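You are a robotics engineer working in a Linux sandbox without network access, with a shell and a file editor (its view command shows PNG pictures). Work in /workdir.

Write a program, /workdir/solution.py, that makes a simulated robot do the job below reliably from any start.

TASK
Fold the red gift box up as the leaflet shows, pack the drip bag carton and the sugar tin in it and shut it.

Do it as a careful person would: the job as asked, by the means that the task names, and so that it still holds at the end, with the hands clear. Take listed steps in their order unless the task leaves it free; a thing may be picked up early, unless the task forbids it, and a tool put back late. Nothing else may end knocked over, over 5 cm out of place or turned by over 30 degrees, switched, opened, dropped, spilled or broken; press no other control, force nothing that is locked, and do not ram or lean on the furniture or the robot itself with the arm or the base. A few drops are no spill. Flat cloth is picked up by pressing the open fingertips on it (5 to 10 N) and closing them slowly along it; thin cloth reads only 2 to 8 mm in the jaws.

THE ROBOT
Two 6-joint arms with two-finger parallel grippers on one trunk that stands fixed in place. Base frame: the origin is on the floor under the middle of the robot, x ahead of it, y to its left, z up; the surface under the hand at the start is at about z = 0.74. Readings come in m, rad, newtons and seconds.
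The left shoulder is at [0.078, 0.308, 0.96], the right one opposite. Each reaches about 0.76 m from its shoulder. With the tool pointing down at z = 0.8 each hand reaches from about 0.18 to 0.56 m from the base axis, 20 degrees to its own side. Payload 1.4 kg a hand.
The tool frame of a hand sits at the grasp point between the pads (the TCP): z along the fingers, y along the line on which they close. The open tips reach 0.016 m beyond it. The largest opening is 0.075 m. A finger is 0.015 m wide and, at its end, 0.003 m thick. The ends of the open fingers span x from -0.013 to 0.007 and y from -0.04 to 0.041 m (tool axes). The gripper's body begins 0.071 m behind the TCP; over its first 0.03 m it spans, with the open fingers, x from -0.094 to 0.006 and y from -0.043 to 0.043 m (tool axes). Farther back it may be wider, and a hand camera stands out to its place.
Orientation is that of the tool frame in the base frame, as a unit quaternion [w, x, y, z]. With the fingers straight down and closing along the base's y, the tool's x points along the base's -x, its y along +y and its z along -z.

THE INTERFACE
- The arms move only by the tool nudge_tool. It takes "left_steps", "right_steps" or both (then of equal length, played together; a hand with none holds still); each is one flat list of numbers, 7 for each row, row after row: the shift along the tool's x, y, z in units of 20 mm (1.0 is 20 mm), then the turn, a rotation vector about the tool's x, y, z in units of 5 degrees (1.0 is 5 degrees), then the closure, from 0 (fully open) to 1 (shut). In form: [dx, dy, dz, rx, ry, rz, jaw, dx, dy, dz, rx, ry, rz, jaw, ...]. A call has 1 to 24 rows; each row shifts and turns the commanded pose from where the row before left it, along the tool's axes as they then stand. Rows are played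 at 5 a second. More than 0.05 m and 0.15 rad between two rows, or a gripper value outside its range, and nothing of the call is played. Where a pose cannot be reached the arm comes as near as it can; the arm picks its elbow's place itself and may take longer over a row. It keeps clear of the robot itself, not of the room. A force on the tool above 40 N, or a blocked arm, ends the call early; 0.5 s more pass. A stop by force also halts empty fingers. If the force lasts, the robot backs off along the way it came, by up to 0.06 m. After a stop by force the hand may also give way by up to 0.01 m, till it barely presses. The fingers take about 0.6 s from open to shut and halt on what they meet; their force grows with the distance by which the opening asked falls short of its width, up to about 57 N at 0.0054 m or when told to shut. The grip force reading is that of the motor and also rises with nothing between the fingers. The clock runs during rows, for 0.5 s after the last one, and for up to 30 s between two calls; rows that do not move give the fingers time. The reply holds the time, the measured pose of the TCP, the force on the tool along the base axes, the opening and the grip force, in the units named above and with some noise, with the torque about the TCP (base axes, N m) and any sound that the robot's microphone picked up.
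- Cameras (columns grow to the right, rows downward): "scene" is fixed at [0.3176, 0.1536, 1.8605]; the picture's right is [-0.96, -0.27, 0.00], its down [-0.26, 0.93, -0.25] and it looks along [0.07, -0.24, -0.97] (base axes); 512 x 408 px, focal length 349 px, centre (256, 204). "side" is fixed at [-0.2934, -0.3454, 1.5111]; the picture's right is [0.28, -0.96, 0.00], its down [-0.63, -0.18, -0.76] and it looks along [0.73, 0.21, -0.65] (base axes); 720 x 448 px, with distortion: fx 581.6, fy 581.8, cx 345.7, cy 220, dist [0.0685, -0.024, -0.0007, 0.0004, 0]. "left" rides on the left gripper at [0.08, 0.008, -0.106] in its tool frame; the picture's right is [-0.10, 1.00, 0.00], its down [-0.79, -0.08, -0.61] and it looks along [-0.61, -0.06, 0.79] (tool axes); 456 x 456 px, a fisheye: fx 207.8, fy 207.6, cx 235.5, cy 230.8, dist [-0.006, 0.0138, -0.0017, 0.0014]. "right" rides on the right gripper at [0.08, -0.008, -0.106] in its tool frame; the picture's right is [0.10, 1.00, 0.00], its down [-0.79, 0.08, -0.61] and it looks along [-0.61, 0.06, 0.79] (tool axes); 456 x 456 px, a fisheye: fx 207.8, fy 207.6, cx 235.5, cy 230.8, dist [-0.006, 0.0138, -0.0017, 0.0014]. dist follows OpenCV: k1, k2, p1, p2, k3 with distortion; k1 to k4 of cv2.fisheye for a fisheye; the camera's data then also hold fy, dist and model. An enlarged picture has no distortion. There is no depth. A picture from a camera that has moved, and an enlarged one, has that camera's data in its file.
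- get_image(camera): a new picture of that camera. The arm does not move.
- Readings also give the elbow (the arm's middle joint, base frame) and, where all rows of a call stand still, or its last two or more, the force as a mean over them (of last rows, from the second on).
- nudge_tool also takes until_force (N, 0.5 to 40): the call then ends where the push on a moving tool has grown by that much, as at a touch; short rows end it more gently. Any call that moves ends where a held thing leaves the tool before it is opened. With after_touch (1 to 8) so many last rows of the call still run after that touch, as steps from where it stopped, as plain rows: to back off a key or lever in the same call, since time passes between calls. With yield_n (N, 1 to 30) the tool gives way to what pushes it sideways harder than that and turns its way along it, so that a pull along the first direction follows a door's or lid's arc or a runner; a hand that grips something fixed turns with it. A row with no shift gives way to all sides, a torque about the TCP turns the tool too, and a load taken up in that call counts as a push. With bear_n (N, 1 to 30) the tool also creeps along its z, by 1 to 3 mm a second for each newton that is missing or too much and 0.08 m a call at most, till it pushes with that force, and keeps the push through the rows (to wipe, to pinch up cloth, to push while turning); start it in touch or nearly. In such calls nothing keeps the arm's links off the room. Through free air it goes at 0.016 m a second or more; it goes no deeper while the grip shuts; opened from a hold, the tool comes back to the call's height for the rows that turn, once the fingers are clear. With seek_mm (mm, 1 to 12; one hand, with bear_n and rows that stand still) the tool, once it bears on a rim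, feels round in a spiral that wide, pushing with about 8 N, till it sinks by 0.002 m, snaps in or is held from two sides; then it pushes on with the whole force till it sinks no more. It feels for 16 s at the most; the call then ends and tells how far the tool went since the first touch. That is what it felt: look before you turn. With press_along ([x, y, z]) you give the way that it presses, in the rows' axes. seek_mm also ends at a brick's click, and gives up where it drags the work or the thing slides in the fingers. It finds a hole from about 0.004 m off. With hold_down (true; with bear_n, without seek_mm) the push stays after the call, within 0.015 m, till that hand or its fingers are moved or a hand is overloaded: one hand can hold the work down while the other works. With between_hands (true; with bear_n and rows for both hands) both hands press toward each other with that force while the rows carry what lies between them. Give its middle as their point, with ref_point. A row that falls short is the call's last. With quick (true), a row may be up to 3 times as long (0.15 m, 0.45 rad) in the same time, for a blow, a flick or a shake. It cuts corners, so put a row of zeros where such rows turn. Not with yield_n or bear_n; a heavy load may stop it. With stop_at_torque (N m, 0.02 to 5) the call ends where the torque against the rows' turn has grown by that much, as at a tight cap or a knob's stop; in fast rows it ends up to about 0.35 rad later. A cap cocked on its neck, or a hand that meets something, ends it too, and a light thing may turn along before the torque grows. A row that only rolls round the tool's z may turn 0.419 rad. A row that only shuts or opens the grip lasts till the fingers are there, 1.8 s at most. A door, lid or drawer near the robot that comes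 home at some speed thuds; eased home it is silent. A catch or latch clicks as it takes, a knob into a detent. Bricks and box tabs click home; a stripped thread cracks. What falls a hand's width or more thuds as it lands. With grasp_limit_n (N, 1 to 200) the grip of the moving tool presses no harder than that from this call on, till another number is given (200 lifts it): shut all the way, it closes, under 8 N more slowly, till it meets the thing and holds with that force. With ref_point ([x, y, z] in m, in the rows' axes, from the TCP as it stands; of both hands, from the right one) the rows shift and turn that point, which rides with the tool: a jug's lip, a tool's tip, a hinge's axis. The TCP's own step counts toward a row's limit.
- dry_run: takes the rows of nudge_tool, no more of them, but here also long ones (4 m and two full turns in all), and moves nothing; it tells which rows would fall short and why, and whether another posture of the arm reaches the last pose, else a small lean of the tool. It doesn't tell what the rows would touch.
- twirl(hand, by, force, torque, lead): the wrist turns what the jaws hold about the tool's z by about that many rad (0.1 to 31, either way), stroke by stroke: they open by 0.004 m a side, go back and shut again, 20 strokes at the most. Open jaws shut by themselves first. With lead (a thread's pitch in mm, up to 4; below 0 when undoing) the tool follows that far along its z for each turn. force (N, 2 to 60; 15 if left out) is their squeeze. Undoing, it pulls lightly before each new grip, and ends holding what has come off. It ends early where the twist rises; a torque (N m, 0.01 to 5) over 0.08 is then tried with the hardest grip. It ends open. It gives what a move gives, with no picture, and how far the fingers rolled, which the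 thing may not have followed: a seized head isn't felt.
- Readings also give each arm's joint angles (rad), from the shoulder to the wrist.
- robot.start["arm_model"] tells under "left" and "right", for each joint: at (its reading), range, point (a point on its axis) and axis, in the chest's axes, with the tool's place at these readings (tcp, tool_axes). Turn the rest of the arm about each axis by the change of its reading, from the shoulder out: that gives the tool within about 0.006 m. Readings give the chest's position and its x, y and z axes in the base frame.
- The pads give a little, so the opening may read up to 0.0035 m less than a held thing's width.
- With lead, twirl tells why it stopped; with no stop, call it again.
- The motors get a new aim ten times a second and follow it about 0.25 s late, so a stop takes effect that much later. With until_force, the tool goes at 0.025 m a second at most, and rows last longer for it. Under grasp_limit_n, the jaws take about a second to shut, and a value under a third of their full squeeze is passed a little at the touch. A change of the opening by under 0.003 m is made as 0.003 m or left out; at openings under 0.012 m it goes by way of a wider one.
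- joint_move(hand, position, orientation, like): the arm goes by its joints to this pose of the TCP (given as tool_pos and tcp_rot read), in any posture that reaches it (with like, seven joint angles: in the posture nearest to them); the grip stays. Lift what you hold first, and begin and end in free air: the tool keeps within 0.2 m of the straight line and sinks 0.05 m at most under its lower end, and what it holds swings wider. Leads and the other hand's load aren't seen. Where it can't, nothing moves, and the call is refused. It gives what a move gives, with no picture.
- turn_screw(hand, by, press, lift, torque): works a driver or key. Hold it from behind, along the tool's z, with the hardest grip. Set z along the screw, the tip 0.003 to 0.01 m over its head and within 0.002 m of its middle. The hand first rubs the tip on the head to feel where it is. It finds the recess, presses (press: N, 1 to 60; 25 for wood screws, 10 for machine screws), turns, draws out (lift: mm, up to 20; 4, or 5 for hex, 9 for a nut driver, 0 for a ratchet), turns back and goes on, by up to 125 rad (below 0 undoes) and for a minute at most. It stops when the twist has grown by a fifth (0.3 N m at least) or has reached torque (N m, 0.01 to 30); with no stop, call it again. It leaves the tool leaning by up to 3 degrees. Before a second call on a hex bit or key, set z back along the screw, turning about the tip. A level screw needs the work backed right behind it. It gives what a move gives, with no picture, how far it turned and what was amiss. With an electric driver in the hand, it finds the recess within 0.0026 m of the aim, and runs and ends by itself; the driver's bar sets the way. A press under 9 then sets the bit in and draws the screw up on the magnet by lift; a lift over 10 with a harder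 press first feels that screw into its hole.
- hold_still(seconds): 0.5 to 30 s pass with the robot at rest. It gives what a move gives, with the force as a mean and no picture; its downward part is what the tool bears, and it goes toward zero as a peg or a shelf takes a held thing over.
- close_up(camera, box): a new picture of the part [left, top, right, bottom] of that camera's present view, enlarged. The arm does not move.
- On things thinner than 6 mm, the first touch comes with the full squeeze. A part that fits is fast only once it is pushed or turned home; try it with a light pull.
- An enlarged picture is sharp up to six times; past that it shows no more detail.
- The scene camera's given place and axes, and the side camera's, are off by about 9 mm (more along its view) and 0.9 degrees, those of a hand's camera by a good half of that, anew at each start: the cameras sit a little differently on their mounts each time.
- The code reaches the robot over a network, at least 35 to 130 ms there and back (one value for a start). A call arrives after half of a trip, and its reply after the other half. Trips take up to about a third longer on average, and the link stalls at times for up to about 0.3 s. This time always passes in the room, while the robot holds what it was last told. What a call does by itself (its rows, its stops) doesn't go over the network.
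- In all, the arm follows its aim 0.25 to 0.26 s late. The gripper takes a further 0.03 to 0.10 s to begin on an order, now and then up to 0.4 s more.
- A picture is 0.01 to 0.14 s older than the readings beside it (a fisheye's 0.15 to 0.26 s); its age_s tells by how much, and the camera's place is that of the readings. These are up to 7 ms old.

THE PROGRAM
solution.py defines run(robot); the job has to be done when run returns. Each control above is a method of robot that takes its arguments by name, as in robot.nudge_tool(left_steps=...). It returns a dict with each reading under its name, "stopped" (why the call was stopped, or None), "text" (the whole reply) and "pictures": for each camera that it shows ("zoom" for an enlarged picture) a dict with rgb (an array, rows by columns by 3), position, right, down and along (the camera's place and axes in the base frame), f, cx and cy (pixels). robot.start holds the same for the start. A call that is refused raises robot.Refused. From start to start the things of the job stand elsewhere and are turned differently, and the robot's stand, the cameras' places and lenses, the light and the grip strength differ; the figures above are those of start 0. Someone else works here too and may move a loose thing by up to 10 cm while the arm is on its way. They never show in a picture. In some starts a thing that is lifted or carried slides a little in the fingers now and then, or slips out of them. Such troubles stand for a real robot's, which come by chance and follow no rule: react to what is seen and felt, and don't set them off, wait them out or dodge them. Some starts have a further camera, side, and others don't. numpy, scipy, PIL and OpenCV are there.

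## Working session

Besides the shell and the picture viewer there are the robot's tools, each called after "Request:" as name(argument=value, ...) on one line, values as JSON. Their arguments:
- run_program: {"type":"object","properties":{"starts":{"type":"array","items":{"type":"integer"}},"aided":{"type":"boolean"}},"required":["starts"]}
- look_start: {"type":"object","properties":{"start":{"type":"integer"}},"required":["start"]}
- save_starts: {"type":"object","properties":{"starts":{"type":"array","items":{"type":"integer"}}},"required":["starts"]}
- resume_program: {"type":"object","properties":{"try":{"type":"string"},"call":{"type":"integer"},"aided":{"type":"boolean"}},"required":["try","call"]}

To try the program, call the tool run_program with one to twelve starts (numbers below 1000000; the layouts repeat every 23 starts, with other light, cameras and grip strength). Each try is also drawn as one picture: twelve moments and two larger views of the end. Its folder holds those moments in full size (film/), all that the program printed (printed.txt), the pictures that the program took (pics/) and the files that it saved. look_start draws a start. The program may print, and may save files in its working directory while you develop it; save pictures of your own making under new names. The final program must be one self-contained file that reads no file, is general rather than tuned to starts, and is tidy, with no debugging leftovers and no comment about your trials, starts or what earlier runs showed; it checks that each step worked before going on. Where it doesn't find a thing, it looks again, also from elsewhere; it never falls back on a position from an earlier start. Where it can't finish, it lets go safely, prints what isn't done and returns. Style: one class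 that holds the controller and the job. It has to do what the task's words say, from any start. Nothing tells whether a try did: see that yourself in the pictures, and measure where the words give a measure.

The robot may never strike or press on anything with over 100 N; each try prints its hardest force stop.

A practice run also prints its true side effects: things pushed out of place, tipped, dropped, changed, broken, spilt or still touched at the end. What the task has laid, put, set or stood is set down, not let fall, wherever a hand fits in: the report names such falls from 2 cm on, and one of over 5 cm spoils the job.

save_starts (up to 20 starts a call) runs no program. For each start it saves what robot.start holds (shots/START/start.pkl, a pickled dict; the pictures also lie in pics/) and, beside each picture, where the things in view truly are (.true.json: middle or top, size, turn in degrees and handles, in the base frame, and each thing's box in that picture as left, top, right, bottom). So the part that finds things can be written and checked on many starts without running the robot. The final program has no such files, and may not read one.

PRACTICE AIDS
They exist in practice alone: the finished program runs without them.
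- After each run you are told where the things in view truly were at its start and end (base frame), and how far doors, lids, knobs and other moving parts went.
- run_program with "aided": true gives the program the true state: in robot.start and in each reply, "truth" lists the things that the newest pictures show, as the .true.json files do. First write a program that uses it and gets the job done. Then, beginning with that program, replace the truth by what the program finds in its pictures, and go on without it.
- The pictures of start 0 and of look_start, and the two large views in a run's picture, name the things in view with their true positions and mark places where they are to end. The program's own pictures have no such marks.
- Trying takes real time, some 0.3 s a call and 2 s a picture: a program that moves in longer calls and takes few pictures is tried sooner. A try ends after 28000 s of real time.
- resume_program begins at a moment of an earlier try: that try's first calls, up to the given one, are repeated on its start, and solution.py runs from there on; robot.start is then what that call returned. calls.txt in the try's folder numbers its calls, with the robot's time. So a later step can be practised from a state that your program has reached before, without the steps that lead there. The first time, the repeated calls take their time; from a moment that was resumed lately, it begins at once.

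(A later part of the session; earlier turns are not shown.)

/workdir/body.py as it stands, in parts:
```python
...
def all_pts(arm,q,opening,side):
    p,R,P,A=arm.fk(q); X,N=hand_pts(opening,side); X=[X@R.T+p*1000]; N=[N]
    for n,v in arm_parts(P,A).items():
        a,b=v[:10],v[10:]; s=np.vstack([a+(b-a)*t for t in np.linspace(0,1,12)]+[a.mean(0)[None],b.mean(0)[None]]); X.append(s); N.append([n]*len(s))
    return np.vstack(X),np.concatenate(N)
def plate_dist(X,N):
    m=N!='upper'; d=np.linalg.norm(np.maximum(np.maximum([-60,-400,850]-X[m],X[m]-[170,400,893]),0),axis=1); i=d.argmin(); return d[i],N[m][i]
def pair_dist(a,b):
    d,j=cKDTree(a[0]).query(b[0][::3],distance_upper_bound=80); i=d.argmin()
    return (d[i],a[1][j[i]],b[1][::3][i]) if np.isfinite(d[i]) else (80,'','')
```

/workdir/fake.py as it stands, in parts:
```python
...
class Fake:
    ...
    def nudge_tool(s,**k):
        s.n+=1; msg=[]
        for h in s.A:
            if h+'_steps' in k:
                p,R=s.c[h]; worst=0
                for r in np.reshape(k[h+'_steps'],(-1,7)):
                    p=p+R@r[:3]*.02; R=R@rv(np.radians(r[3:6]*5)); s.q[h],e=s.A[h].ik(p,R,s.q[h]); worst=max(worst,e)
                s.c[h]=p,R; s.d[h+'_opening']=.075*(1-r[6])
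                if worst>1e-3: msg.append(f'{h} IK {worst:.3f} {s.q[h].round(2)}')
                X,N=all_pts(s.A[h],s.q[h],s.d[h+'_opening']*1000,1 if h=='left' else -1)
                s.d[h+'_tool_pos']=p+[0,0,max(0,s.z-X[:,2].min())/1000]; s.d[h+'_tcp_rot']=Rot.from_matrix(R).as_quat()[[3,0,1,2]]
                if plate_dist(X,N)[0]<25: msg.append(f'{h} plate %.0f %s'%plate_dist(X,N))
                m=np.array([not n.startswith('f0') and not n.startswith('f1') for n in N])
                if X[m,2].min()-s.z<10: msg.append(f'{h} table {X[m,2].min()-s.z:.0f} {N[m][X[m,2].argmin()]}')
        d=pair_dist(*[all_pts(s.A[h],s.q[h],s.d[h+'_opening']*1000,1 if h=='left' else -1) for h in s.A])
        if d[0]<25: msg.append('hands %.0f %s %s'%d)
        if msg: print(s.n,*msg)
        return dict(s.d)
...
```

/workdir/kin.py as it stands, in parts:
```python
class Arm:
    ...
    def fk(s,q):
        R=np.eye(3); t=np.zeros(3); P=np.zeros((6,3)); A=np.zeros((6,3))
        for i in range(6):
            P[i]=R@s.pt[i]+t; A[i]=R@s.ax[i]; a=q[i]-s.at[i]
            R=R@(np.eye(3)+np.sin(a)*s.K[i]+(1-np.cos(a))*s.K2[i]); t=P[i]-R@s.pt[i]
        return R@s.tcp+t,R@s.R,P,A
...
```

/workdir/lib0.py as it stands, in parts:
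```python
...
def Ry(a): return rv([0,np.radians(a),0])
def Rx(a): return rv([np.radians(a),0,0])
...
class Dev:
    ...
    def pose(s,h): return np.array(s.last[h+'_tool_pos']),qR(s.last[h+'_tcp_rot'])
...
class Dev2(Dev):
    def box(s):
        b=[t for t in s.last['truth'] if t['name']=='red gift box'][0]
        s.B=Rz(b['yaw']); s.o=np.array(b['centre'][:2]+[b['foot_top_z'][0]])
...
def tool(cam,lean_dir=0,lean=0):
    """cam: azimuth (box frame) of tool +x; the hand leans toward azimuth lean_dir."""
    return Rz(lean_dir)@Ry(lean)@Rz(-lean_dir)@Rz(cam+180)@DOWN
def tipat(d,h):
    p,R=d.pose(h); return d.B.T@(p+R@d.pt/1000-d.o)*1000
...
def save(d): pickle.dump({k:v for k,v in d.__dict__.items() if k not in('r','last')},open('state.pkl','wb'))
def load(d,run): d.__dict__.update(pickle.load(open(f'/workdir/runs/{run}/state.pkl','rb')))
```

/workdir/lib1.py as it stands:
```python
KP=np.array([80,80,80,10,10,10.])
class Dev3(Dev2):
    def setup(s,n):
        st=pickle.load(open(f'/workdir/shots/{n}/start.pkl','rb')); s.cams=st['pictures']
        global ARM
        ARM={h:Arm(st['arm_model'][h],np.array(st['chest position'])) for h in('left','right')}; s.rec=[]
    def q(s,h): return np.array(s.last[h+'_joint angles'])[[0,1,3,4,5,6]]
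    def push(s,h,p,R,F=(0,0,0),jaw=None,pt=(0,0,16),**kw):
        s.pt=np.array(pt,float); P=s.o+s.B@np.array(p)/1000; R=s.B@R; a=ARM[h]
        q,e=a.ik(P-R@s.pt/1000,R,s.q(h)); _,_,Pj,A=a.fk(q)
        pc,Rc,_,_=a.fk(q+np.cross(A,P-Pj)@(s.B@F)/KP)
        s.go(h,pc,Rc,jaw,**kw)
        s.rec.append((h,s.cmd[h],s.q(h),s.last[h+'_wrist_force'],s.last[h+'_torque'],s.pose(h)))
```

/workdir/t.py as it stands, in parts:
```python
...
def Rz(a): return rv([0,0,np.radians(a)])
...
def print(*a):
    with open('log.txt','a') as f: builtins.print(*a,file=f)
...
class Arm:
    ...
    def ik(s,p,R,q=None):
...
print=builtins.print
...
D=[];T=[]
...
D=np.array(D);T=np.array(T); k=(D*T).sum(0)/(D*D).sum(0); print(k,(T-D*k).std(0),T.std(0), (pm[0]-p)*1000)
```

```bash
cd /workdir; cat >> t.py <<'E'
for i in range(11): print((D[i]*[80,80,80,10,10,10]).round(2),T[i].round(2))
E
python3 t.py
```

```text
[82.22139675 74.60882466 77.20170795 11.03503564  9.64845624  9.05179031] [0.34209585 0.72877614 0.96228738 0.56086599 0.0983291  0.08281167] [1.10368257 3.35243314 2.1097196  0.91841903 0.41041993 0.1506716 ] [-0.04950459  0.16951115  0.27540485]
[-0.14  0.6  -0.56  0.04  0.05  0.02] [ 0.34 -0.28 -1.5  -1.13 -0.14 -0.16]
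[-0.23  4.52  1.86  0.09 -0.12  0.04] [-0.62  5.66  2.41 -0.05  0.07 -0.02]
[-0.16  8.17  4.08  0.52 -0.23  0.13] [-0.49  7.38  3.49  0.25 -0.1   0.03]
[-2.43  9.56  5.95  2.07  0.52  0.11] [-2.07  8.84  5.97  1.8   0.45  0.09]
[ 1.66  6.92  1.41 -1.02 -1.09  0.06] [ 2.29  5.76  0.14 -1.96 -1.09 -0.01]
[ 2.5   9.47  5.09  1.64 -1.29  0.51] [ 2.49  9.65  6.01  1.54 -1.28  0.43]
[-2.85  6.92  2.49 -0.66  0.87 -0.3 ] [-3.28  6.55  1.53 -1.08  0.91 -0.37]
[-0.15  2.14  0.86 -0.23  0.02 -0.05] [-0.03  1.31 -0.86 -1.17 -0.   -0.1 ]
[-0.71  1.78 -0.04 -0.3   0.2  -0.06] [-0.02 -0.03 -1.28 -1.07 -0.03 -0.19]
[ 0.13  0.87 -0.16 -0.04  0.07 -0.01] [ 0.46  0.09 -0.7  -0.59 -0.15 -0.05]
[ 0.06  0.38 -0.65  0.01  0.08  0.  ] [-0.15 -0.98 -1.08 -0.54  0.09 -0.11]
```

```bash
cd /workdir
cat lib0.py kin.py lib1.py > solution.py; cat >> solution.py <<'E'
def run(robot):
    d=Dev3(robot); load(d,'012_start16'); d.setup(16); show=d.show; d.show=lambda h:None
    ang=lambda:[t['now'] for t in d.last['truth'] if t['name'].endswith('front wall')]
    for jaw,lean,roll in((1,10,0),(1,0,0),(.7,10,0),(.7,25,0),(.7,45,0),(1,0,15),(.7,15,15),(.7,40,15)):
        d.box()
        RR=Rx(lean)@tool(0,0,roll); pt=(6 if roll else 0,(1-jaw)*37.5 if jaw<1 else -2.5,16)
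        T=lambda p,F=(0,0,0),**k: d.push('right',p,RR,F,jaw,pt=pt,**k)
        X=-30
        T((X,-120,20)); T((X,-120,-2),(0,0,-3),step=.008); o=[tipat(d,'right')[1:].round(1)]
        for F in((0,2,-3),(0,5,-3),(0,5,-1)):
            T((X,-112,-2),F,step=.003); o.append(tipat(d,'right')[1:].round(1))
        for a in(0,5,10,15):
            c,s_=np.cos(np.radians(a)),np.sin(np.radians(a))
            T((X,-54-58*c,-2+58*s_),(0,5*c+s_,c-5*s_),step=.003); o+=[tipat(d,'right')[1:].round(1),ang()]
        T((X,-130,14)); print(jaw,lean,roll,*o,ang())
    del d.show; save(d)
E
```

```text
(no output)
```

Request:
resume_program(try="012_start16", call=59, aided=true)

```text
start 16: the program ran to its end; ended at 163 s after 80 calls; force stops 0; side effects: gift box is still touched; picture: runs/013_start16/film.png
truly, at the start (base frame, m): red gift box middle [0.468, 0.072, 0.741], turned -87.0 degrees; drip bag carton middle [0.386, 0.417, 0.748], turned -130.0 degrees; red gift box inside top [0.472, 0.072, 0.742], turned -87.0 degrees; sugar tin middle [0.488, -0.264, 0.748], turned 111.0 degrees; red gift box left front ear middle [0.38, 0.18, 0.741], turned to -0.0 degrees (shut 90.0, open 0.0); red gift box left outer wall middle [0.461, 0.194, 0.741], turned to -0.0 degrees (shut 90.0, open 0.0); red gift box left wall top middle [0.459, 0.227, 0.741], turned to 0.0 degrees (shut 90.0, open 0.0); red gift box front wall middle [0.385, 0.067, 0.741], turned to 0.0 degrees (shut 90.0, open 0.0); red gift box left inner wall middle [0.458, 0.259, 0.741], turned to 0.0 degrees (shut 90.0, open 0.0); red gift box left back ear middle [0.544, 0.19, 0.741], turned to 0.0 degrees (shut 90.0, open 0.0); red gift box back wall middle [0.552, 0.076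, 0.741], turned to -0.0 degrees (shut 90.0, open 0.0); red gift box right front ear middle [0.392, -0.047, 0.741], turned to -0.0 degrees (shut 90.0, open 0.0); red gift box right outer wall middle [0.475, -0.051, 0.741], turned to -0.0 degrees (shut 90.0, open 0.0); red gift box left lid wing middle [0.628, 0.184, 0.741], turned to 0.0 degrees (shut 90.0, open 0.0); red gift box right wall top middle [0.477, -0.084, 0.741], turned to 0.0 degrees (shut 90.0, open 0.0); red gift box lid middle [0.633, 0.081, 0.741], turned to -0.0 degrees (shut 90.0, open 0.0)
truly, at the end (base frame, m): red gift box middle [0.487, 0.065, 0.741], turned -89.0 degrees; drip bag carton middle [0.386, 0.417, 0.748], turned -130.0 degrees; red gift box inside top [0.491, 0.065, 0.742], turned -89.0 degrees; sugar tin middle [0.488, -0.264, 0.748], turned 111.0 degrees; red gift box back wall middle [0.57, 0.067, 0.741], turned to 0.0 degrees (shut 90.0, open 0.0); red gift box front wall middle [0.403, 0.064, 0.741], turned to -0.0 degrees (shut 90.0, open 0.0); red gift box left outer wall middle [0.484, 0.188, 0.741], turned to 0.0 degrees (shut 90.0, open 0.0); red gift box left front ear middle [0.402, 0.177, 0.741], turned to 0.0 degrees (shut 90.0, open 0.0); red gift box left back ear middle [0.566, 0.181, 0.741], turned to 0.0 degrees (shut 90.0, open 0.0); red gift box left wall top middle [0.483, 0.221, 0.741], turned to -0.0 degrees (shut 90.0, open 0.0); red gift box lid middle [0.652, 0.069, 0.741], turned to -0.0 degrees (shut 90.0, open 0.0); red gift box right outer wall middle [0.489, -0.058, 0.741], turned to 0.0 degrees (shut 90.0, open 0.0); red gift box right back ear middle [0.571, -0.047, 0.741], turned to 0.0 degrees (shut 90.0, open 0.0); red gift box left inner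 wall middle [0.483, 0.253, 0.741], turned to -0.0 degrees (shut 90.0, open 0.0); red gift box left lid wing middle [0.65, 0.172, 0.741], turned to 0.0 degrees (shut 90.0, open 0.0); red gift box right front ear middle [0.407, -0.05, 0.741], turned to 0.0 degrees (shut 90.0, open 0.0)
truly, parts that move: red gift box left front ear turns from 90 (shut) to 0 (open) degrees: -0 at the start, -0 to -0 on the way, 0 at the end; red gift box left outer wall turns from 90 (shut) to 0 (open) degrees: -0 at the start, -0 to -0 on the way, 0 at the end; red gift box left wall top turns from 90 (shut) to 0 (open) degrees: 0 at the start, 0 to 0 on the way, -0 at the end; red gift box front wall turns from 90 (shut) to 0 (open) degrees: 0 at the start, 0 to 0 on the way, -0 at the end; red gift box left inner wall turns from 90 (shut) to 0 (open) degrees: 0 at the start, 0 to 0 on the way, -0 at the end; red gift box left back ear turns from 90 (shut) to 0 (open) degrees: 0 at the start, 0 to 0 on the way, 0 at the end; red gift box back wall turns from 90 (shut) to 0 (open) degrees: -0 at the start, -0 to -0 on the way, 0 at the end; red gift box right front ear turns from 90 (shut) to 0 (open) degrees: -0 at the start, -0 to -0 on the way, 0 at the end
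```

```bash
cd /workdir; ./L; tail -1 $(ls -d runs/* | tail -1)/calls.txt
```

```text
1 10 0 [-122.4 3.5] [-119.3 3.7] [-103.1 3.8] [-97.5 3.9] [-81.5 9.6] [-0.0] [-81. 12.4] [-0.0] [-81.3 14.8] [-0.0] [-79.1 21.7] [-0.0] [-0.0]
1 0 0 [-126.2 3.7] [-124.3 4.5] [-123.6 4.3] [-123.6 4.3] [-123.6 4.3] [-0.0] [-123.6 4.3] [-0.0] [-123.6 4.3] [-0.0] [-123.6 4.3] [-0.0] [-0.0]
0.7 10 0 [-134.8 2.5] [-132. 2.5] [-130.5 2.8] [-130.4 3.1] [-130. 3.6] [-0.0] [-130. 3.6] [-0.0] [-107.9 3.1] [0.0] [-107.8 3.6] [0.0] [0.0]
0.7 25 0 [-134.3 1.1] [-132.1 1.1] [-130.5 1.6] [-129.9 2.2] [-106.3 3.3] [-0.0] [-105.8 3.7] [-0.0] [-105.9 3.5] [-0.0] [-106.3 4.2] [-0.0] [-0.0]
0.7 45 0 [-139. 0.3] [-137.6 0.3] [-135.2 0.5] [-129.1 1.4] [-115.9 1.9] [0.0] [-116. 2.] [-0.0] [-115.9 2.1] [-0.0] [-116. 2.4] [-0.0] [0.0]
1 0 15 [-143.2 0.3] [-139.9 0.4] [-138.9 1.] [-138.6 1.1] [-137.9 1.4] [-0.0] [-137.7 1.4] [-0.0] [-137.5 1.7] [-0.0] [-113.6 2.9] [-0.0] [0.0]
0.7 15 15 [-137.7 -1.3] [-135.9 -0.5] [-134.5 -0.6] [-134.4 -0.3] [-102.4 2.2] [-0.0] [-102.6 2.1] [-0.0] [-102.3 2.5] [-0.0] [-102.3 2.6] [-0.0] [-0.0]
0.7 40 15 [-142.1 -2.9] [-141.1 -2.9] [-134.7 -2.5] [-115.2 -2.] [-113.1 -1.3] [-0.0] [-113.1 -1.4] [-0.0] [-113.5 -0.8] [-0.0] [-113.6 -0.4] [-0.0] [-0.0]
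139 163.1 s nudge_tool
```

```bash
cd /workdir; cat lib0.py kin.py lib1.py > solution.py; cat >> solution.py <<'E'
def run(robot):
    d=Dev3(robot); d.box(); d.setup(16); show=d.show; d.show=lambda h:None
    ang=lambda:[t['now'] for t in d.last['truth'] if t['name'].endswith('front wall')]
    d.push('left',(-100,-120,150),tool(180))
    RH=tool(-10,-10,40)
    d.push('right',(-22,25,60),RH,jaw=1,pt=(6,0,16));d.push('right',(-22,25,8),RH,pt=(6,0,16)); d.push('right',(-22,25,3),RH,(0,0,-14),pt=(6,0,16),step=.006)
    for jaw,lean,roll in((1,10,0),(1,0,0),(.7,10,0),(.7,25,0),(.7,40,0),(1,0,15),(.7,15,15),(.7,35,15)):
        d.box()
        RR=Rx(lean)@tool(180,180,roll); pt=(6 if roll else 0,-(1-jaw)*37.5 if jaw<1 else 2.5,16)
        T=lambda p,F=(0,0,0),**k: d.push('left',p,RR,F,jaw,pt=pt,**k)
        X=-30
        T((X,-120,20)); T((X,-120,0),(0,0,-3),step=.008); z=tipat(d,'left')[2]; o=[tipat(d,'left')[1:].round(1)]
        for F in((0,2,-3),(0,5,-3),(0,5,-1)):
            T((X,-112,z),F,step=.003); o.append(tipat(d,'left')[1:].round(1))
        for a in(0,5,10,15):
            c,s_=np.cos(np.radians(a)),np.sin(np.radians(a))
            T((X,-54-58*c,z+58*s_),(0,5*c+s_,c-5*s_),step=.003); o+=[tipat(d,'left')[1:].round(1),ang()]
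        T((X,-130,z+15)); print(jaw,lean,roll,*o,ang())
    del d.show; save(d)
E
sed -i "s/s.c\[h\]=p,R; s.d\[h+'_opening'\]/s.d[h+'_joint angles']=np.insert(s.q[h],2,0); s.c[h]=p,R; s.d[h+'_opening']/" fake.py; python3 fake.py 16 | cut -c1-100 | awk 'NR%6==1'
```

```text
4 right table -24 f2-1
10 hands 4 j5 j4
16 hands 5 j5 j4
22 hands 5 j5 fore
28 hands 5 j5 j4
34 hands 3 j5 fore
42 hands 5 j5 fore
58 hands 6 j5 fore
64 hands 20 j5 j4
73 hands 4 f0+1 plate
```

```bash
cd /workdir; cat lib0.py kin.py > t.py; cat >> t.py <<'E'
print=builtins.print
from body import *
d=pickle.load(open('shots/16/start.pkl','rb'))
A={h:Arm(d['arm_model'][h],np.array(d['chest position'])) for h in('left','right')}
B=Rz(-87); o=np.array([.468,.072,.739])
def P(h,p,R,op):
    q,e=A[h].ik(o+B@p/1000-B@R[:,2]*.016,B@R); assert e<1e-3; return all_pts(A[h],q,op,1 if h=='left' else -1)
H=P('right',(-22,25,3),tool(-10,-10,40),0)
for jaw,lean,roll in((1,10,0),(1,0,0),(.7,10,0),(.7,25,0),(.7,40,0),(1,0,15),(.7,15,15),(.7,35,15)):
    X=P('left',(-30,-112,0),Rx(lean)@tool(180,180,roll),75*(1-jaw)); print(pair_dist(H,X),plate_dist(*X))
E
python3 t.py | sed 's/np.float64//g; s/np.str_//g'
```

```text
((4.4678795757549015), ('j4'), ('j5')) ((124.39795573076512), ('plate'))
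((3.358955565146935), ('j4'), ('j5')) ((141.41671761989454), ('plate'))
((11.803005142090015), ('j4'), ('j5')) ((124.39795573076512), ('plate'))
((52.190756233101936), ('j4'), ('j5')) ((75.57406669495398), ('motor'))
(80, '', '') ((26.219450295183663), ('motor'))
((9.482528802433878), ('j4'), ('j5')) ((140.27158633305808), ('plate'))
((49.2695241147714), ('j4'), ('j5')) ((104.25421558008887), ('j4'))
(80, '', '') ((33.50688087442675), ('j4'))
```

```bash
cd /workdir; cat lib0.py kin.py lib1.py > solution.py; cat >> solution.py <<'E'
def run(robot):
    d=Dev3(robot); d.box(); d.setup(16); show=d.show; d.show=lambda h:None
    ang=lambda:round(sum(t['now'] for t in d.last['truth'] if 'wall' in t['name']))
    d.push('left',(-220,0,150),tool(-90))
    RH=tool(-20,-20,35)
    d.push('right',(60,0,60),RH,jaw=1,pt=(6,0,16));d.push('right',(60,0,8),RH,pt=(6,0,16)); d.push('right',(60,0,3),RH,(0,0,-14),pt=(6,0,16),step=.006)
    for jaw,lean,roll in((1,10,0),(1,0,0),(.7,10,0),(.7,25,0),(.7,45,0),(1,0,15),(.7,15,15),(.7,35,15)):
        d.box()
        RR=Ry(-lean)@tool(-90,-90,roll); pt=(6 if roll else 0,(1-jaw)*37.5 if jaw<1 else -2.5,16)
        T=lambda p,F=(0,0,0),**k: d.push('left',p,RR,F,jaw,pt=pt,**k)
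        at=lambda:tipat(d,'left')[::2].round(1)
        T((-226,0,30)); T((-226,0,3),(0,0,-3),step=.008); z=tipat(d,'left')[2]; o=[at()]
        for F in((2,0,-3),(5,0,-3),(5,0,-1)):
            T((-217,0,z),F,step=.003); o.append(at())
        for a in(0,3,6,10):
            c,s_=np.cos(np.radians(a)),np.sin(np.radians(a))
            T((-93-124*c,0,z+124*s_),(5*c+s_,0,c-5*s_),step=.003); o+=[at(),ang()]
        T((-235,0,z+25)); print(jaw,lean,roll,*o,ang())
    del d.show; save(d)
E
```

```text
(no output)
```

Request:
run_program(starts=[16], aided=true)

```text
start 16: the program ran to its end; ended at 112 s after 84 calls; force stops 0; side effects: gift box is still touched; picture: runs/014_start16/film.png
truly, at the start (base frame, m): red gift box middle [0.468, 0.072, 0.741], turned -87.0 degrees; drip bag carton middle [0.386, 0.417, 0.748], turned -130.0 degrees; red gift box inside top [0.472, 0.072, 0.742], turned -87.0 degrees; sugar tin middle [0.488, -0.264, 0.748], turned 111.0 degrees; red gift box left front ear middle [0.38, 0.18, 0.741], turned to -0.0 degrees (shut 90.0, open 0.0); red gift box left outer wall middle [0.461, 0.194, 0.741], turned to -0.0 degrees (shut 90.0, open 0.0); red gift box left wall top middle [0.459, 0.227, 0.741], turned to 0.0 degrees (shut 90.0, open 0.0); red gift box front wall middle [0.385, 0.067, 0.741], turned to 0.0 degrees (shut 90.0, open 0.0); red gift box left inner wall middle [0.458, 0.259, 0.741], turned to 0.0 degrees (shut 90.0, open 0.0); red gift box left back ear middle [0.544, 0.19, 0.741], turned to 0.0 degrees (shut 90.0, open 0.0); red gift box back wall middle [0.552, 0.076, 0.741], turned to -0.0 degrees (shut 90.0, open 0.0); red gift box right front ear middle [0.392, -0.047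, 0.741], turned to -0.0 degrees (shut 90.0, open 0.0); red gift box right outer wall middle [0.475, -0.051, 0.741], turned to -0.0 degrees (shut 90.0, open 0.0); red gift box left lid wing middle [0.628, 0.184, 0.741], turned to 0.0 degrees (shut 90.0, open 0.0); red gift box right wall top middle [0.477, -0.084, 0.741], turned to 0.0 degrees (shut 90.0, open 0.0); red gift box lid middle [0.633, 0.081, 0.741], turned to -0.0 degrees (shut 90.0, open 0.0)
truly, at the end (base frame, m): red gift box middle [0.468, 0.071, 0.741], turned -87.0 degrees; drip bag carton middle [0.386, 0.417, 0.748], turned -130.0 degrees; red gift box inside top [0.472, 0.071, 0.742], turned -87.0 degrees; sugar tin middle [0.488, -0.264, 0.748], turned 111.0 degrees; red gift box right outer wall middle [0.475, -0.052, 0.741], turned to 0.0 degrees (shut 90.0, open 0.0); red gift box left inner wall middle [0.458, 0.259, 0.742], turned to 0.6 degrees (shut 90.0, open 0.0); red gift box right front ear middle [0.393, -0.047, 0.741], turned to 0.0 degrees (shut 90.0, open 0.0); red gift box right wall top middle [0.477, -0.084, 0.741], turned to -0.0 degrees (shut 90.0, open 0.0); red gift box left wall top middle [0.46, 0.227, 0.741], turned to 0.5 degrees (shut 90.0, open 0.0); red gift box front wall middle [0.385, 0.067, 0.741], turned to 0.0 degrees (shut 90.0, open 0.0); red gift box right back ear middle [0.557, -0.038, 0.741], turned to 0.0 degrees (shut 90.0, open 0.0); red gift box back wall middle [0.552, 0.076, 0.741], turned to 0.0 degrees (shut 90.0, open 0.0); red gift box left outer wall middle [0.462, 0.194, 0.741], turned to -0.0 degrees (shut 90.0, open 0.0); red gift box right inner wall middle [0.479, -0.117, 0.741], turned to -0.0 degrees (shut 90.0, open 0.0); red gift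 box left front ear middle [0.38, 0.18, 0.741], turned to 0.0 degrees (shut 90.0, open 0.0); red gift box left back ear middle [0.544, 0.189, 0.741], turned to 0.0 degrees (shut 90.0, open 0.0)
truly, parts that move: red gift box left front ear turns from 90 (shut) to 0 (open) degrees: -0 at the start, -0 to -0 on the way, 0 at the end; red gift box left outer wall turns from 90 (shut) to 0 (open) degrees: -0 at the start, -0 to 5.3 on the way, -0 at the end; red gift box left wall top turns from 90 (shut) to 0 (open) degrees: 0 at the start, 0 to 5 on the way, 0.5 at the end; red gift box front wall turns from 90 (shut) to 0 (open) degrees: 0 at the start, 0 to 0 on the way, 0 at the end; red gift box left inner wall turns from 90 (shut) to 0 (open) degrees: 0 at the start, 0 to 4.6 on the way, 0.6 at the end; red gift box left back ear turns from 90 (shut) to 0 (open) degrees: 0 at the start, 0 to 0 on the way, 0 at the end; red gift box back wall turns from 90 (shut) to 0 (open) degrees: -0 at the start, -0 to -0 on the way, 0 at the end; red gift box right front ear turns from 90 (shut) to 0 (open) degrees: -0 at the start, -0 to -0 on the way, 0 at the end
```

```bash
cd /workdir; ./L; tail -1 $(ls -d runs/* | tail -1)/calls.txt
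```

```text
1 10 0 [-226.8 0.9] [-221.7 1.3] [-212.1 1.3] [-212. 1.3] [-211.7 2.6] 0 [-212.1 5.4] 2 [-211.5 12.2] 7 [-210.4 20.] 12 2
1 0 0 [-226.5 -0.1] [-222.6 0.1] [-214.2 0.2] [-214.3 0.7] [-214.2 0.7] 1 [-213.5 4.1] 4 [-212.8 10.6] 8 [-212.1 18.3] 13 2
0.7 10 0 [-226. 0.6] [-220. 0.8] [-213.4 1.] [-213.3 1.1] [-213.3 1.1] 1 [-213.4 4.7] 3 [-213.1 11.5] 7 [-211.9 19.5] 14 1
0.7 25 0 [-229. 1.6] [-221.3 2.4] [-213.3 2.3] [-213.2 3.] [-213. 3.5] 1 [-212.9 6.2] 3 [-212.7 12.8] 7 [-211.6 21.1] 13 1
0.7 45 0 [-229.2 4.4] [-224. 4.5] [-213.5 5.] [-213.1 5.8] [-213. 7.7] 2 [-205.5 14.5] 2 [-198. 23.1] 2 [-196.6 31.2] 2 2
1 0 15 [-226.7 -2.8] [-223.3 -2.6] [-213.9 -2.4] [-214.1 -2.1] [-213.9 -2.1] 2 [-213.9 0.7] 4 [-213. 7.2] 9 [-211.6 15.4] 13 2
0.7 15 15 [-227. -1.8] [-224.1 -1.4] [-213.1 -1.4] [-212.9 -1.] [-212.8 -0.8] 2 [-212.8 1.6] 3 [-212.2 8.2] 6 [-210.8 18.1] 15 1
0.7 35 15 [-228.7 0.2] [-223.7 0.6] [-212.9 0.9] [-212.8 1.1] [-212.4 1.4] 1 [-212.4 5.9] 3 [-212.1 12.2] 8 [-210.7 20.1] 14 1
84 112.1 s nudge_tool
```

```bash
cd /workdir; cat lib0.py kin.py lib1.py > solution.py; cat >> solution.py <<'E'
def run(robot):
    d=Dev3(robot); load(d,'014_start16'); d.box(); d.setup(16); d.show=lambda h:None
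    ang=lambda:[round(t['now'],1) for t in d.last['truth'] if 'left front ear' in t['name']][0]
    RH=tool(-20,-20,35)
    for p in((60,0,25),(20,-76,25),(20,-76,8)): d.push('right',p,RH,pt=(6,0,16))
    d.push('right',(20,-76,3),RH,(0,0,-14),pt=(6,0,16),step=.006)
    RR=Ry(-25)@tool(-90,-90,0); jaw=1; pt=(0,-2.5,16)
    T=lambda p,F=(0,0,0),**k: d.push('left',p,RR,F,jaw,pt=pt,**k)
    at=lambda:tipat(d,'left')[::2].round(1)
    def force():
        a=ARM['left']; q,_=a.ik(*d.pose('left'),d.q('left')); qc,_=a.ik(*d.cmd['left'],q); p,R,P,A=a.fk(q)
        w=np.array([1,1,1,8,8,8]); return (d.B.T@np.linalg.lstsq(np.cross(A,p+R[:,2]*.012-P)*w[:,None],KP*(qc-q)*w,rcond=None)[0])[::2].round(1)
    Y=-74
    T((-146,Y,30)); T((-146,Y,3),(0,0,-3),step=.008); z=tipat(d,'left')[2]
    for F in((2,0,-3),(5,0,-3),(5,0,-1)): T((-137,Y,z),F,step=.003)
    for a in(0,6,12,20,30,40,50):
        c,s_=np.cos(np.radians(a)),np.sin(np.radians(a))
        T((-87-47.5*c,Y,z+47.5*s_),(5*c+s_,0,c-5*s_),step=.003); print('edge',a,at(),ang(),force())
    def A(a,r,**k):
        T((-87-r*np.cos(np.radians(a)),Y,z+r*np.sin(np.radians(a))),step=.006,**k); print(a,r,at(),ang(),force())
    def wait(n):
        o=[]
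        for t in n: d.last=robot.hold_still(seconds=t); o.append(ang())
        print('wait',n,o)
    A(45,62); wait((1,5,20)); A(10,62); A(10,35)
    for top in(60,90,120,140):
        for a in range(top-45,top+1,15): A(a,35)
        A(top-25,35); A(top-50,35); wait((1,20))
    A(115,35); A(140,35); wait((30,)); A(115,35); A(90,35); A(60,35); wait((1,30,30,30))
    del d.show; save(d)
E
```

```text
(no output)
```

Request:
resume_program(try="014_start16", call=84, aided=true)

```text
start 16: the program ran to its end; ended at 410 s after 64 calls; force stops 0; side effects: gift box front is still touched; picture: runs/015_start16/film.png
truly, at the start (base frame, m): red gift box middle [0.468, 0.072, 0.741], turned -87.0 degrees; drip bag carton middle [0.386, 0.417, 0.748], turned -130.0 degrees; red gift box inside top [0.472, 0.072, 0.742], turned -87.0 degrees; sugar tin middle [0.488, -0.264, 0.748], turned 111.0 degrees; red gift box left front ear middle [0.38, 0.18, 0.741], turned to -0.0 degrees (shut 90.0, open 0.0); red gift box left outer wall middle [0.461, 0.194, 0.741], turned to -0.0 degrees (shut 90.0, open 0.0); red gift box left wall top middle [0.459, 0.227, 0.741], turned to 0.0 degrees (shut 90.0, open 0.0); red gift box front wall middle [0.385, 0.067, 0.741], turned to 0.0 degrees (shut 90.0, open 0.0); red gift box left inner wall middle [0.458, 0.259, 0.741], turned to 0.0 degrees (shut 90.0, open 0.0); red gift box left back ear middle [0.544, 0.19, 0.741], turned to 0.0 degrees (shut 90.0, open 0.0); red gift box back wall middle [0.552, 0.076, 0.741], turned to -0.0 degrees (shut 90.0, open 0.0); red gift box right front ear middle [0.392, -0.047, 0.741], turned to -0.0 degrees (shut 90.0, open 0.0); red gift box right outer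 wall middle [0.475, -0.051, 0.741], turned to -0.0 degrees (shut 90.0, open 0.0); red gift box left lid wing middle [0.628, 0.184, 0.741], turned to 0.0 degrees (shut 90.0, open 0.0); red gift box right wall top middle [0.477, -0.084, 0.741], turned to 0.0 degrees (shut 90.0, open 0.0); red gift box lid middle [0.633, 0.081, 0.741], turned to -0.0 degrees (shut 90.0, open 0.0)
truly, at the end (base frame, m): red gift box middle [0.468, 0.071, 0.741], turned -87.0 degrees; drip bag carton middle [0.386, 0.417, 0.748], turned -130.0 degrees; red gift box inside top [0.472, 0.071, 0.742], turned -87.0 degrees; sugar tin middle [0.488, -0.264, 0.748], turned 111.0 degrees; red gift box front wall middle [0.385, 0.067, 0.741], turned to -0.0 degrees (shut 90.0, open 0.0); red gift box left front ear middle [0.38, 0.18, 0.741], turned to 0.2 degrees (shut 90.0, open 0.0); red gift box left outer wall middle [0.462, 0.194, 0.741], turned to -0.0 degrees (shut 90.0, open 0.0); red gift box right front ear middle [0.393, -0.047, 0.741], turned to 0.0 degrees (shut 90.0, open 0.0); red gift box left wall top middle [0.46, 0.227, 0.741], turned to 0.4 degrees (shut 90.0, open 0.0); red gift box left inner wall middle [0.458, 0.259, 0.741], turned to 0.6 degrees (shut 90.0, open 0.0); red gift box right outer wall middle [0.475, -0.052, 0.741], turned to 0.0 degrees (shut 90.0, open 0.0); red gift box right wall top middle [0.477, -0.084, 0.741], turned to -0.0 degrees (shut 90.0, open 0.0); red gift box left back ear middle [0.544, 0.189, 0.741], turned to -0.0 degrees (shut 90.0, open 0.0); red gift box back wall middle [0.552, 0.076, 0.741], turned to -0.0 degrees (shut 90.0, open 0.0); red gift box right inner wall middle [0.479, -0.117, 0.741], turned to 0.0 degrees (shut 90.0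, open 0.0); red gift box right back ear middle [0.557, -0.038, 0.741], turned to 0.0 degrees (shut 90.0, open 0.0)
truly, parts that move: red gift box left front ear turns from 90 (shut) to 0 (open) degrees: -0 at the start, -0 to 0.3 on the way, 0.2 at the end; red gift box left outer wall turns from 90 (shut) to 0 (open) degrees: -0 at the start, -0 to 5.3 on the way, -0 at the end; red gift box left wall top turns from 90 (shut) to 0 (open) degrees: 0 at the start, 0 to 5 on the way, 0.4 at the end; red gift box front wall turns from 90 (shut) to 0 (open) degrees: 0 at the start, 0 to 0 on the way, -0 at the end; red gift box left inner wall turns from 90 (shut) to 0 (open) degrees: 0 at the start, 0 to 4.6 on the way, 0.6 at the end; red gift box left back ear turns from 90 (shut) to 0 (open) degrees: 0 at the start, 0 to 0 on the way, -0 at the end; red gift box back wall turns from 90 (shut) to 0 (open) degrees: -0 at the start, -0 to -0 on the way, -0 at the end; red gift box right front ear turns from 90 (shut) to 0 (open) degrees: -0 at the start, -0 to -0 on the way, 0 at the end
```

```bash
cd /workdir; ./L; tail -1 $(ls -d runs/* | tail -1)/calls.txt
```

```text
edge 0 [-136.3 3.2] 0.3 [5.5 0.2]
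edge 6 [-120. 10.1] 0.2 [1.1 1.8]
edge 12 [-115.5 16.5] 0.2 [-0. 1.6]
edge 20 [-114.2 20.9] 0.2 [-0.4 1.7]
edge 30 [-111.6 27.2] 0.2 [-0.7 1.2]
edge 40 [-109.2 31.3] 0.2 [-0.9 1.2]
edge 50 [-106.4 35.6] 0.2 [-0.9 0.9]
45 62 [-128.9 44.1] 0.2 [-1.1 1.5]
wait (1, 5, 20) [0.2, 0.2, 0.2]
10 62 [-147.2 14.5] 0.2 [-0. -0.4]
10 35 [-121.4 10.4] 0.2 [0.2 -1.]
15 35 [-120.7 10.] 0.2 [-0.6 0.9]
30 35 [-116.6 17.6] 0.2 [-0.8 1.3]
45 35 [-111.3 25.1] 0.2 [-0.9 1.1]
60 35 [-104.1 30.4] 0.2 [-0.8 1.2]
35 35 [-113.5 24.6] 0.2 [0.1 -0.7]
10 35 [-119.7 10.8] 0.2 [0.2 -0.9]
wait (1, 20) [0.2, 0.2]
45 35 [-111. 25.6] 0.2 [-0.7 1.]
60 35 [-103.5 30.6] 0.2 [-0.9 1.3]
75 35 [-95.4 33.8] 0.2 [-0.9 1.4]
90 35 [-85.9 35.9] 0.2 [-0.8 1.]
65 35 [-100.1 33.9] 0.2 [-0.3 0.4]
40 35 [-112.1 26.9] 0.2 [0.3 -0.8]
wait (1, 20) [0.2, 0.2]
75 35 [-95.7 34.6] 0.2 [-0.6 0.9]
90 35 [-86.2 36.3] 0.2 [-0.5 0.7]
105 35 [-76.5 37.4] 0.2 [-0.1 -0.3]
120 35 [-68.6 34.4] 0.2 [0.2 -0.7]
95 35 [-82. 35.9] 0.2 [-0.7 1.1]
70 35 [-97. 33.9] 0.2 [-0.6 1.3]
wait (1, 20) [0.2, 0.2]
95 35 [-83.5 35.4] 0.2 [-0.6 1.]
110 35 [-74.5 36.5] 0.2 [0.1 -0.4]
125 35 [-65.4 32.5] 0.2 [-0.1 -0.3]
140 35 [-59.3 27.] 0.2 [0.1 -0.8]
115 35 [-69.9 32.3] 0.2 [-0.8 1.4]
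90 35 [-85. 35.6] 0.2 [-0.6 1.3]
wait (1, 20) [0.2, 0.2]
115 35 [-72. 36.] 0.2 [0.3 -0.8]
140 35 [-59.5 26.8] 0.2 [0.2 -0.8]
wait (30,) [0.2]
115 35 [-69.3 33.2] 0.2 [-0.7 1.1]
90 35 [-84.9 35.6] 0.2 [-0.6 1.4]
60 35 [-104. 32.1] 0.2 [0.1 0.6]
wait (1, 30, 30, 30) [0.2, 0.2, 0.2, 0.2]
148 410.3 s hold_still
```

```bash
cd /workdir; python3 - <<'E'
s=open('solution.py').read()
a=s.index("    T((-146,Y,30))"); b=s.index("    def A(a,r")
s=s[:a]+'''    for jaw,lean,N in((1,0,5),(.7,10,5),(1,0,8),(.7,5,9)):
        RR=Ry(-lean)@tool(-90,-90,0); pt=(0,(1-jaw)*37.5 if jaw<1 else -2.5,16); d.box()
        T((-146,Y,30)); T((-146,Y,3),(0,0,-3),step=.008); z=tipat(d,'left')[2]
        for F in((2,0,-3),(N,0,-3),(N,0,-1)): T((-137,Y,z),F,step=.003)
        for a in(0,3,6,12,20,30,40,50):
            c,s_=np.cos(np.radians(a)),np.sin(np.radians(a))
            T((-87-47.5*c,Y,z+47.5*s_),(N*c+s_,0,c-N*s_),step=.003); print('edge',a,at(),ang(),force())
            if a>10 and ang()<3: break
        if ang()>10: break
    else: return
'''+s[b:]
s=s.replace("A(45,62); wait((1,5,20));","A(45,62); wait((1,5,20)); jaw=1; pt=(0,-2.5,16); RR=Ry(-50)@tool(-90,-90,0); A(30,70);")
open('solution.py','w').write(s)
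E
```

```text
(no output)
```

Request:
resume_program(try="014_start16", call=84, aided=true)

```text
start 16: the program ran to its end; ended at 413 s after 66 calls; force stops 0; side effects: gift box front is still touched; picture: runs/016_start16/film.png
truly, at the start (base frame, m): red gift box middle [0.468, 0.072, 0.741], turned -87.0 degrees; drip bag carton middle [0.386, 0.417, 0.748], turned -130.0 degrees; red gift box inside top [0.472, 0.072, 0.742], turned -87.0 degrees; sugar tin middle [0.488, -0.264, 0.748], turned 111.0 degrees; red gift box left front ear middle [0.38, 0.18, 0.741], turned to -0.0 degrees (shut 90.0, open 0.0); red gift box left outer wall middle [0.461, 0.194, 0.741], turned to -0.0 degrees (shut 90.0, open 0.0); red gift box left wall top middle [0.459, 0.227, 0.741], turned to 0.0 degrees (shut 90.0, open 0.0); red gift box front wall middle [0.385, 0.067, 0.741], turned to 0.0 degrees (shut 90.0, open 0.0); red gift box left inner wall middle [0.458, 0.259, 0.741], turned to 0.0 degrees (shut 90.0, open 0.0); red gift box left back ear middle [0.544, 0.19, 0.741], turned to 0.0 degrees (shut 90.0, open 0.0); red gift box back wall middle [0.552, 0.076, 0.741], turned to -0.0 degrees (shut 90.0, open 0.0); red gift box right front ear middle [0.392, -0.047, 0.741], turned to -0.0 degrees (shut 90.0, open 0.0); red gift box right outer wall middle [0.475, -0.051, 0.741], turned to -0.0 degrees (shut 90.0, open 0.0); red gift box left lid wing middle [0.628, 0.184, 0.741], turned to 0.0 degrees (shut 90.0, open 0.0); red gift box right wall top middle [0.477, -0.084, 0.741], turned to 0.0 degrees (shut 90.0, open 0.0); red gift box lid middle [0.633, 0.081, 0.741], turned to -0.0 degrees (shut 90.0, open 0.0)
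truly, at the end (base frame, m): red gift box middle [0.468, 0.071, 0.741], turned -87.0 degrees; drip bag carton middle [0.386, 0.417, 0.748], turned -130.0 degrees; red gift box inside top [0.472, 0.071, 0.742], turned -87.0 degrees; sugar tin middle [0.488, -0.264, 0.748], turned 111.0 degrees; red gift box left front ear middle [0.381, 0.158, 0.765], turned to 86.6 degrees (shut 90.0, open 0.0); red gift box front wall middle [0.385, 0.067, 0.741], turned to -0.0 degrees (shut 90.0, open 0.0); red gift box left outer wall middle [0.462, 0.194, 0.741], turned to -0.0 degrees (shut 90.0, open 0.0); red gift box right front ear middle [0.393, -0.047, 0.741], turned to 0.0 degrees (shut 90.0, open 0.0); red gift box left wall top middle [0.46, 0.227, 0.741], turned to 0.4 degrees (shut 90.0, open 0.0); red gift box left inner wall middle [0.458, 0.259, 0.741], turned to 0.6 degrees (shut 90.0, open 0.0); red gift box right outer wall middle [0.475, -0.052, 0.741], turned to 0.0 degrees (shut 90.0, open 0.0); red gift box right wall top middle [0.477, -0.084, 0.741], turned to -0.0 degrees (shut 90.0, open 0.0); red gift box left back ear middle [0.544, 0.189, 0.741], turned to -0.0 degrees (shut 90.0, open 0.0); red gift box back wall middle [0.552, 0.076, 0.741], turned to -0.0 degrees (shut 90.0, open 0.0); red gift box right inner wall middle [0.479, -0.117, 0.741], turned to 0.0 degrees (shut 90.0, open 0.0); red gift box right back ear middle [0.557, -0.038, 0.741], turned to 0.0 degrees (shut 90.0, open 0.0)
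truly, parts that move: red gift box left front ear turns from 90 (shut) to 0 (open) degrees: -0 at the start, -0 to 145 on the way, 86.6 at the end; red gift box left outer wall turns from 90 (shut) to 0 (open) degrees: -0 at the start, -0 to -0 on the way, -0 at the end; red gift box left wall top turns from 90 (shut) to 0 (open) degrees: 0 at the start, 0 to 0.5 on the way, 0.4 at the end; red gift box front wall turns from 90 (shut) to 0 (open) degrees: 0 at the start, 0 to 0 on the way, -0 at the end; red gift box left inner wall turns from 90 (shut) to 0 (open) degrees: 0 at the start, 0 to 0.6 on the way, 0.6 at the end; red gift box left back ear turns from 90 (shut) to 0 (open) degrees: 0 at the start, 0 to 0 on the way, -0 at the end; red gift box back wall turns from 90 (shut) to 0 (open) degrees: -0 at the start, -0 to -0 on the way, -0 at the end; red gift box right front ear turns from 90 (shut) to 0 (open) degrees: -0 at the start, -0 to -0 on the way, 0 at the end
```

```bash
cd /workdir; ./L; tail -1 $(ls -d runs/* | tail -1)/calls.txt
```

```text
edge 0 [-137.8 1.4] 0.5 [5.4 0.5]
edge 3 [-137.8 2.2] 1.3 [5.4 1.1]
edge 6 [-137.6 3.7] 3.2 [5.4 1.4]
edge 12 [-137.4 6.9] 6.6 [5.4 1.9]
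edge 20 [-136.1 12.5] 13.2 [5.4 1.6]
edge 30 [-133.9 19.6] 22.3 [5.9 0.7]
edge 40 [-131.1 26.] 30.1 [5.5 0.3]
edge 50 [-127.3 32.] 38.4 [5.5 -0.7]
45 62 [-130.2 41.9] 14.4 [-0.4 1.4]
wait (1, 5, 20) [14.4, 14.4, 14.4]
30 70 [-147.8 35.2] 14.4 [0. 0.4]
10 62 [-148.1 11.] 14.4 [0.1 0.3]
10 35 [-126.9 5.3] 17.0 [2.2 -1.1]
15 35 [-124.3 5.9] 20.6 [0.5 0.3]
30 35 [-121.1 13.5] 29.8 [0.4 0.6]
45 35 [-115.6 21.4] 41.1 [0.6 0.4]
60 35 [-108.6 27.6] 51.9 [0.8 0.]
35 35 [-116.8 19.8] 40.7 [0.2 0.4]
10 35 [-122.4 6.5] 25.7 [0.5 0.1]
wait (1, 20) [25.7, 25.7]
45 35 [-113.3 21.] 43.3 [-0.7 1.4]
60 35 [-107.6 26.1] 52.3 [-0.1 1.]
75 35 [-100.1 30.4] 68.7 [0.7 0.4]
90 35 [-90.5 32.2] 88.2 [0.5 0.3]
65 35 [-102.9 31.1] 67.3 [0.2 0.6]
40 35 [-114.1 21.9] 45.4 [-0.1 0.8]
wait (1, 20) [45.4, 45.4]
75 35 [-98.8 29.2] 69.9 [-0.3 1.1]
90 35 [-90.7 31.2] 87.8 [0.7 0.3]
105 35 [-80.8 32.4] 106.7 [0.7 -0.]
120 35 [-73. 30.6] 121.8 [1.9 -0.8]
95 35 [-84.2 32.] 104.1 [-1.2 1.3]
70 35 [-98.5 33.2] 76.8 [-0.3 0.7]
wait (1, 20) [76.2, 76.2]
95 35 [-85.7 33.1] 97.1 [0.2 0.3]
110 35 [-76.3 32.9] 114.6 [0.4 -0.1]
125 35 [-69.6 30.] 127.7 [1.6 -0.9]
140 35 [-62.6 24.1] 144.4 [1.6 -1.]
115 35 [-70.9 30.5] 127.1 [-1.6 1.2]
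90 35 [-86.4 32.9] 99.6 [-1.3 1.3]
wait (1, 20) [99.5, 99.5]
115 35 [-73.5 31.2] 120.9 [0. 0.1]
140 35 [-61.9 24.2] 145.0 [1.2 -0.9]
wait (30,) [145.0]
115 35 [-71.8 29.9] 127.2 [-1.3 1.]
90 35 [-86.7 32.4] 99.8 [-1.4 1.4]
60 35 [-103.7 30.6] 86.6 [-0.5 0.8]
wait (1, 30, 30, 30) [86.6, 86.6, 86.6, 86.6]
150 413.3 s hold_still
```

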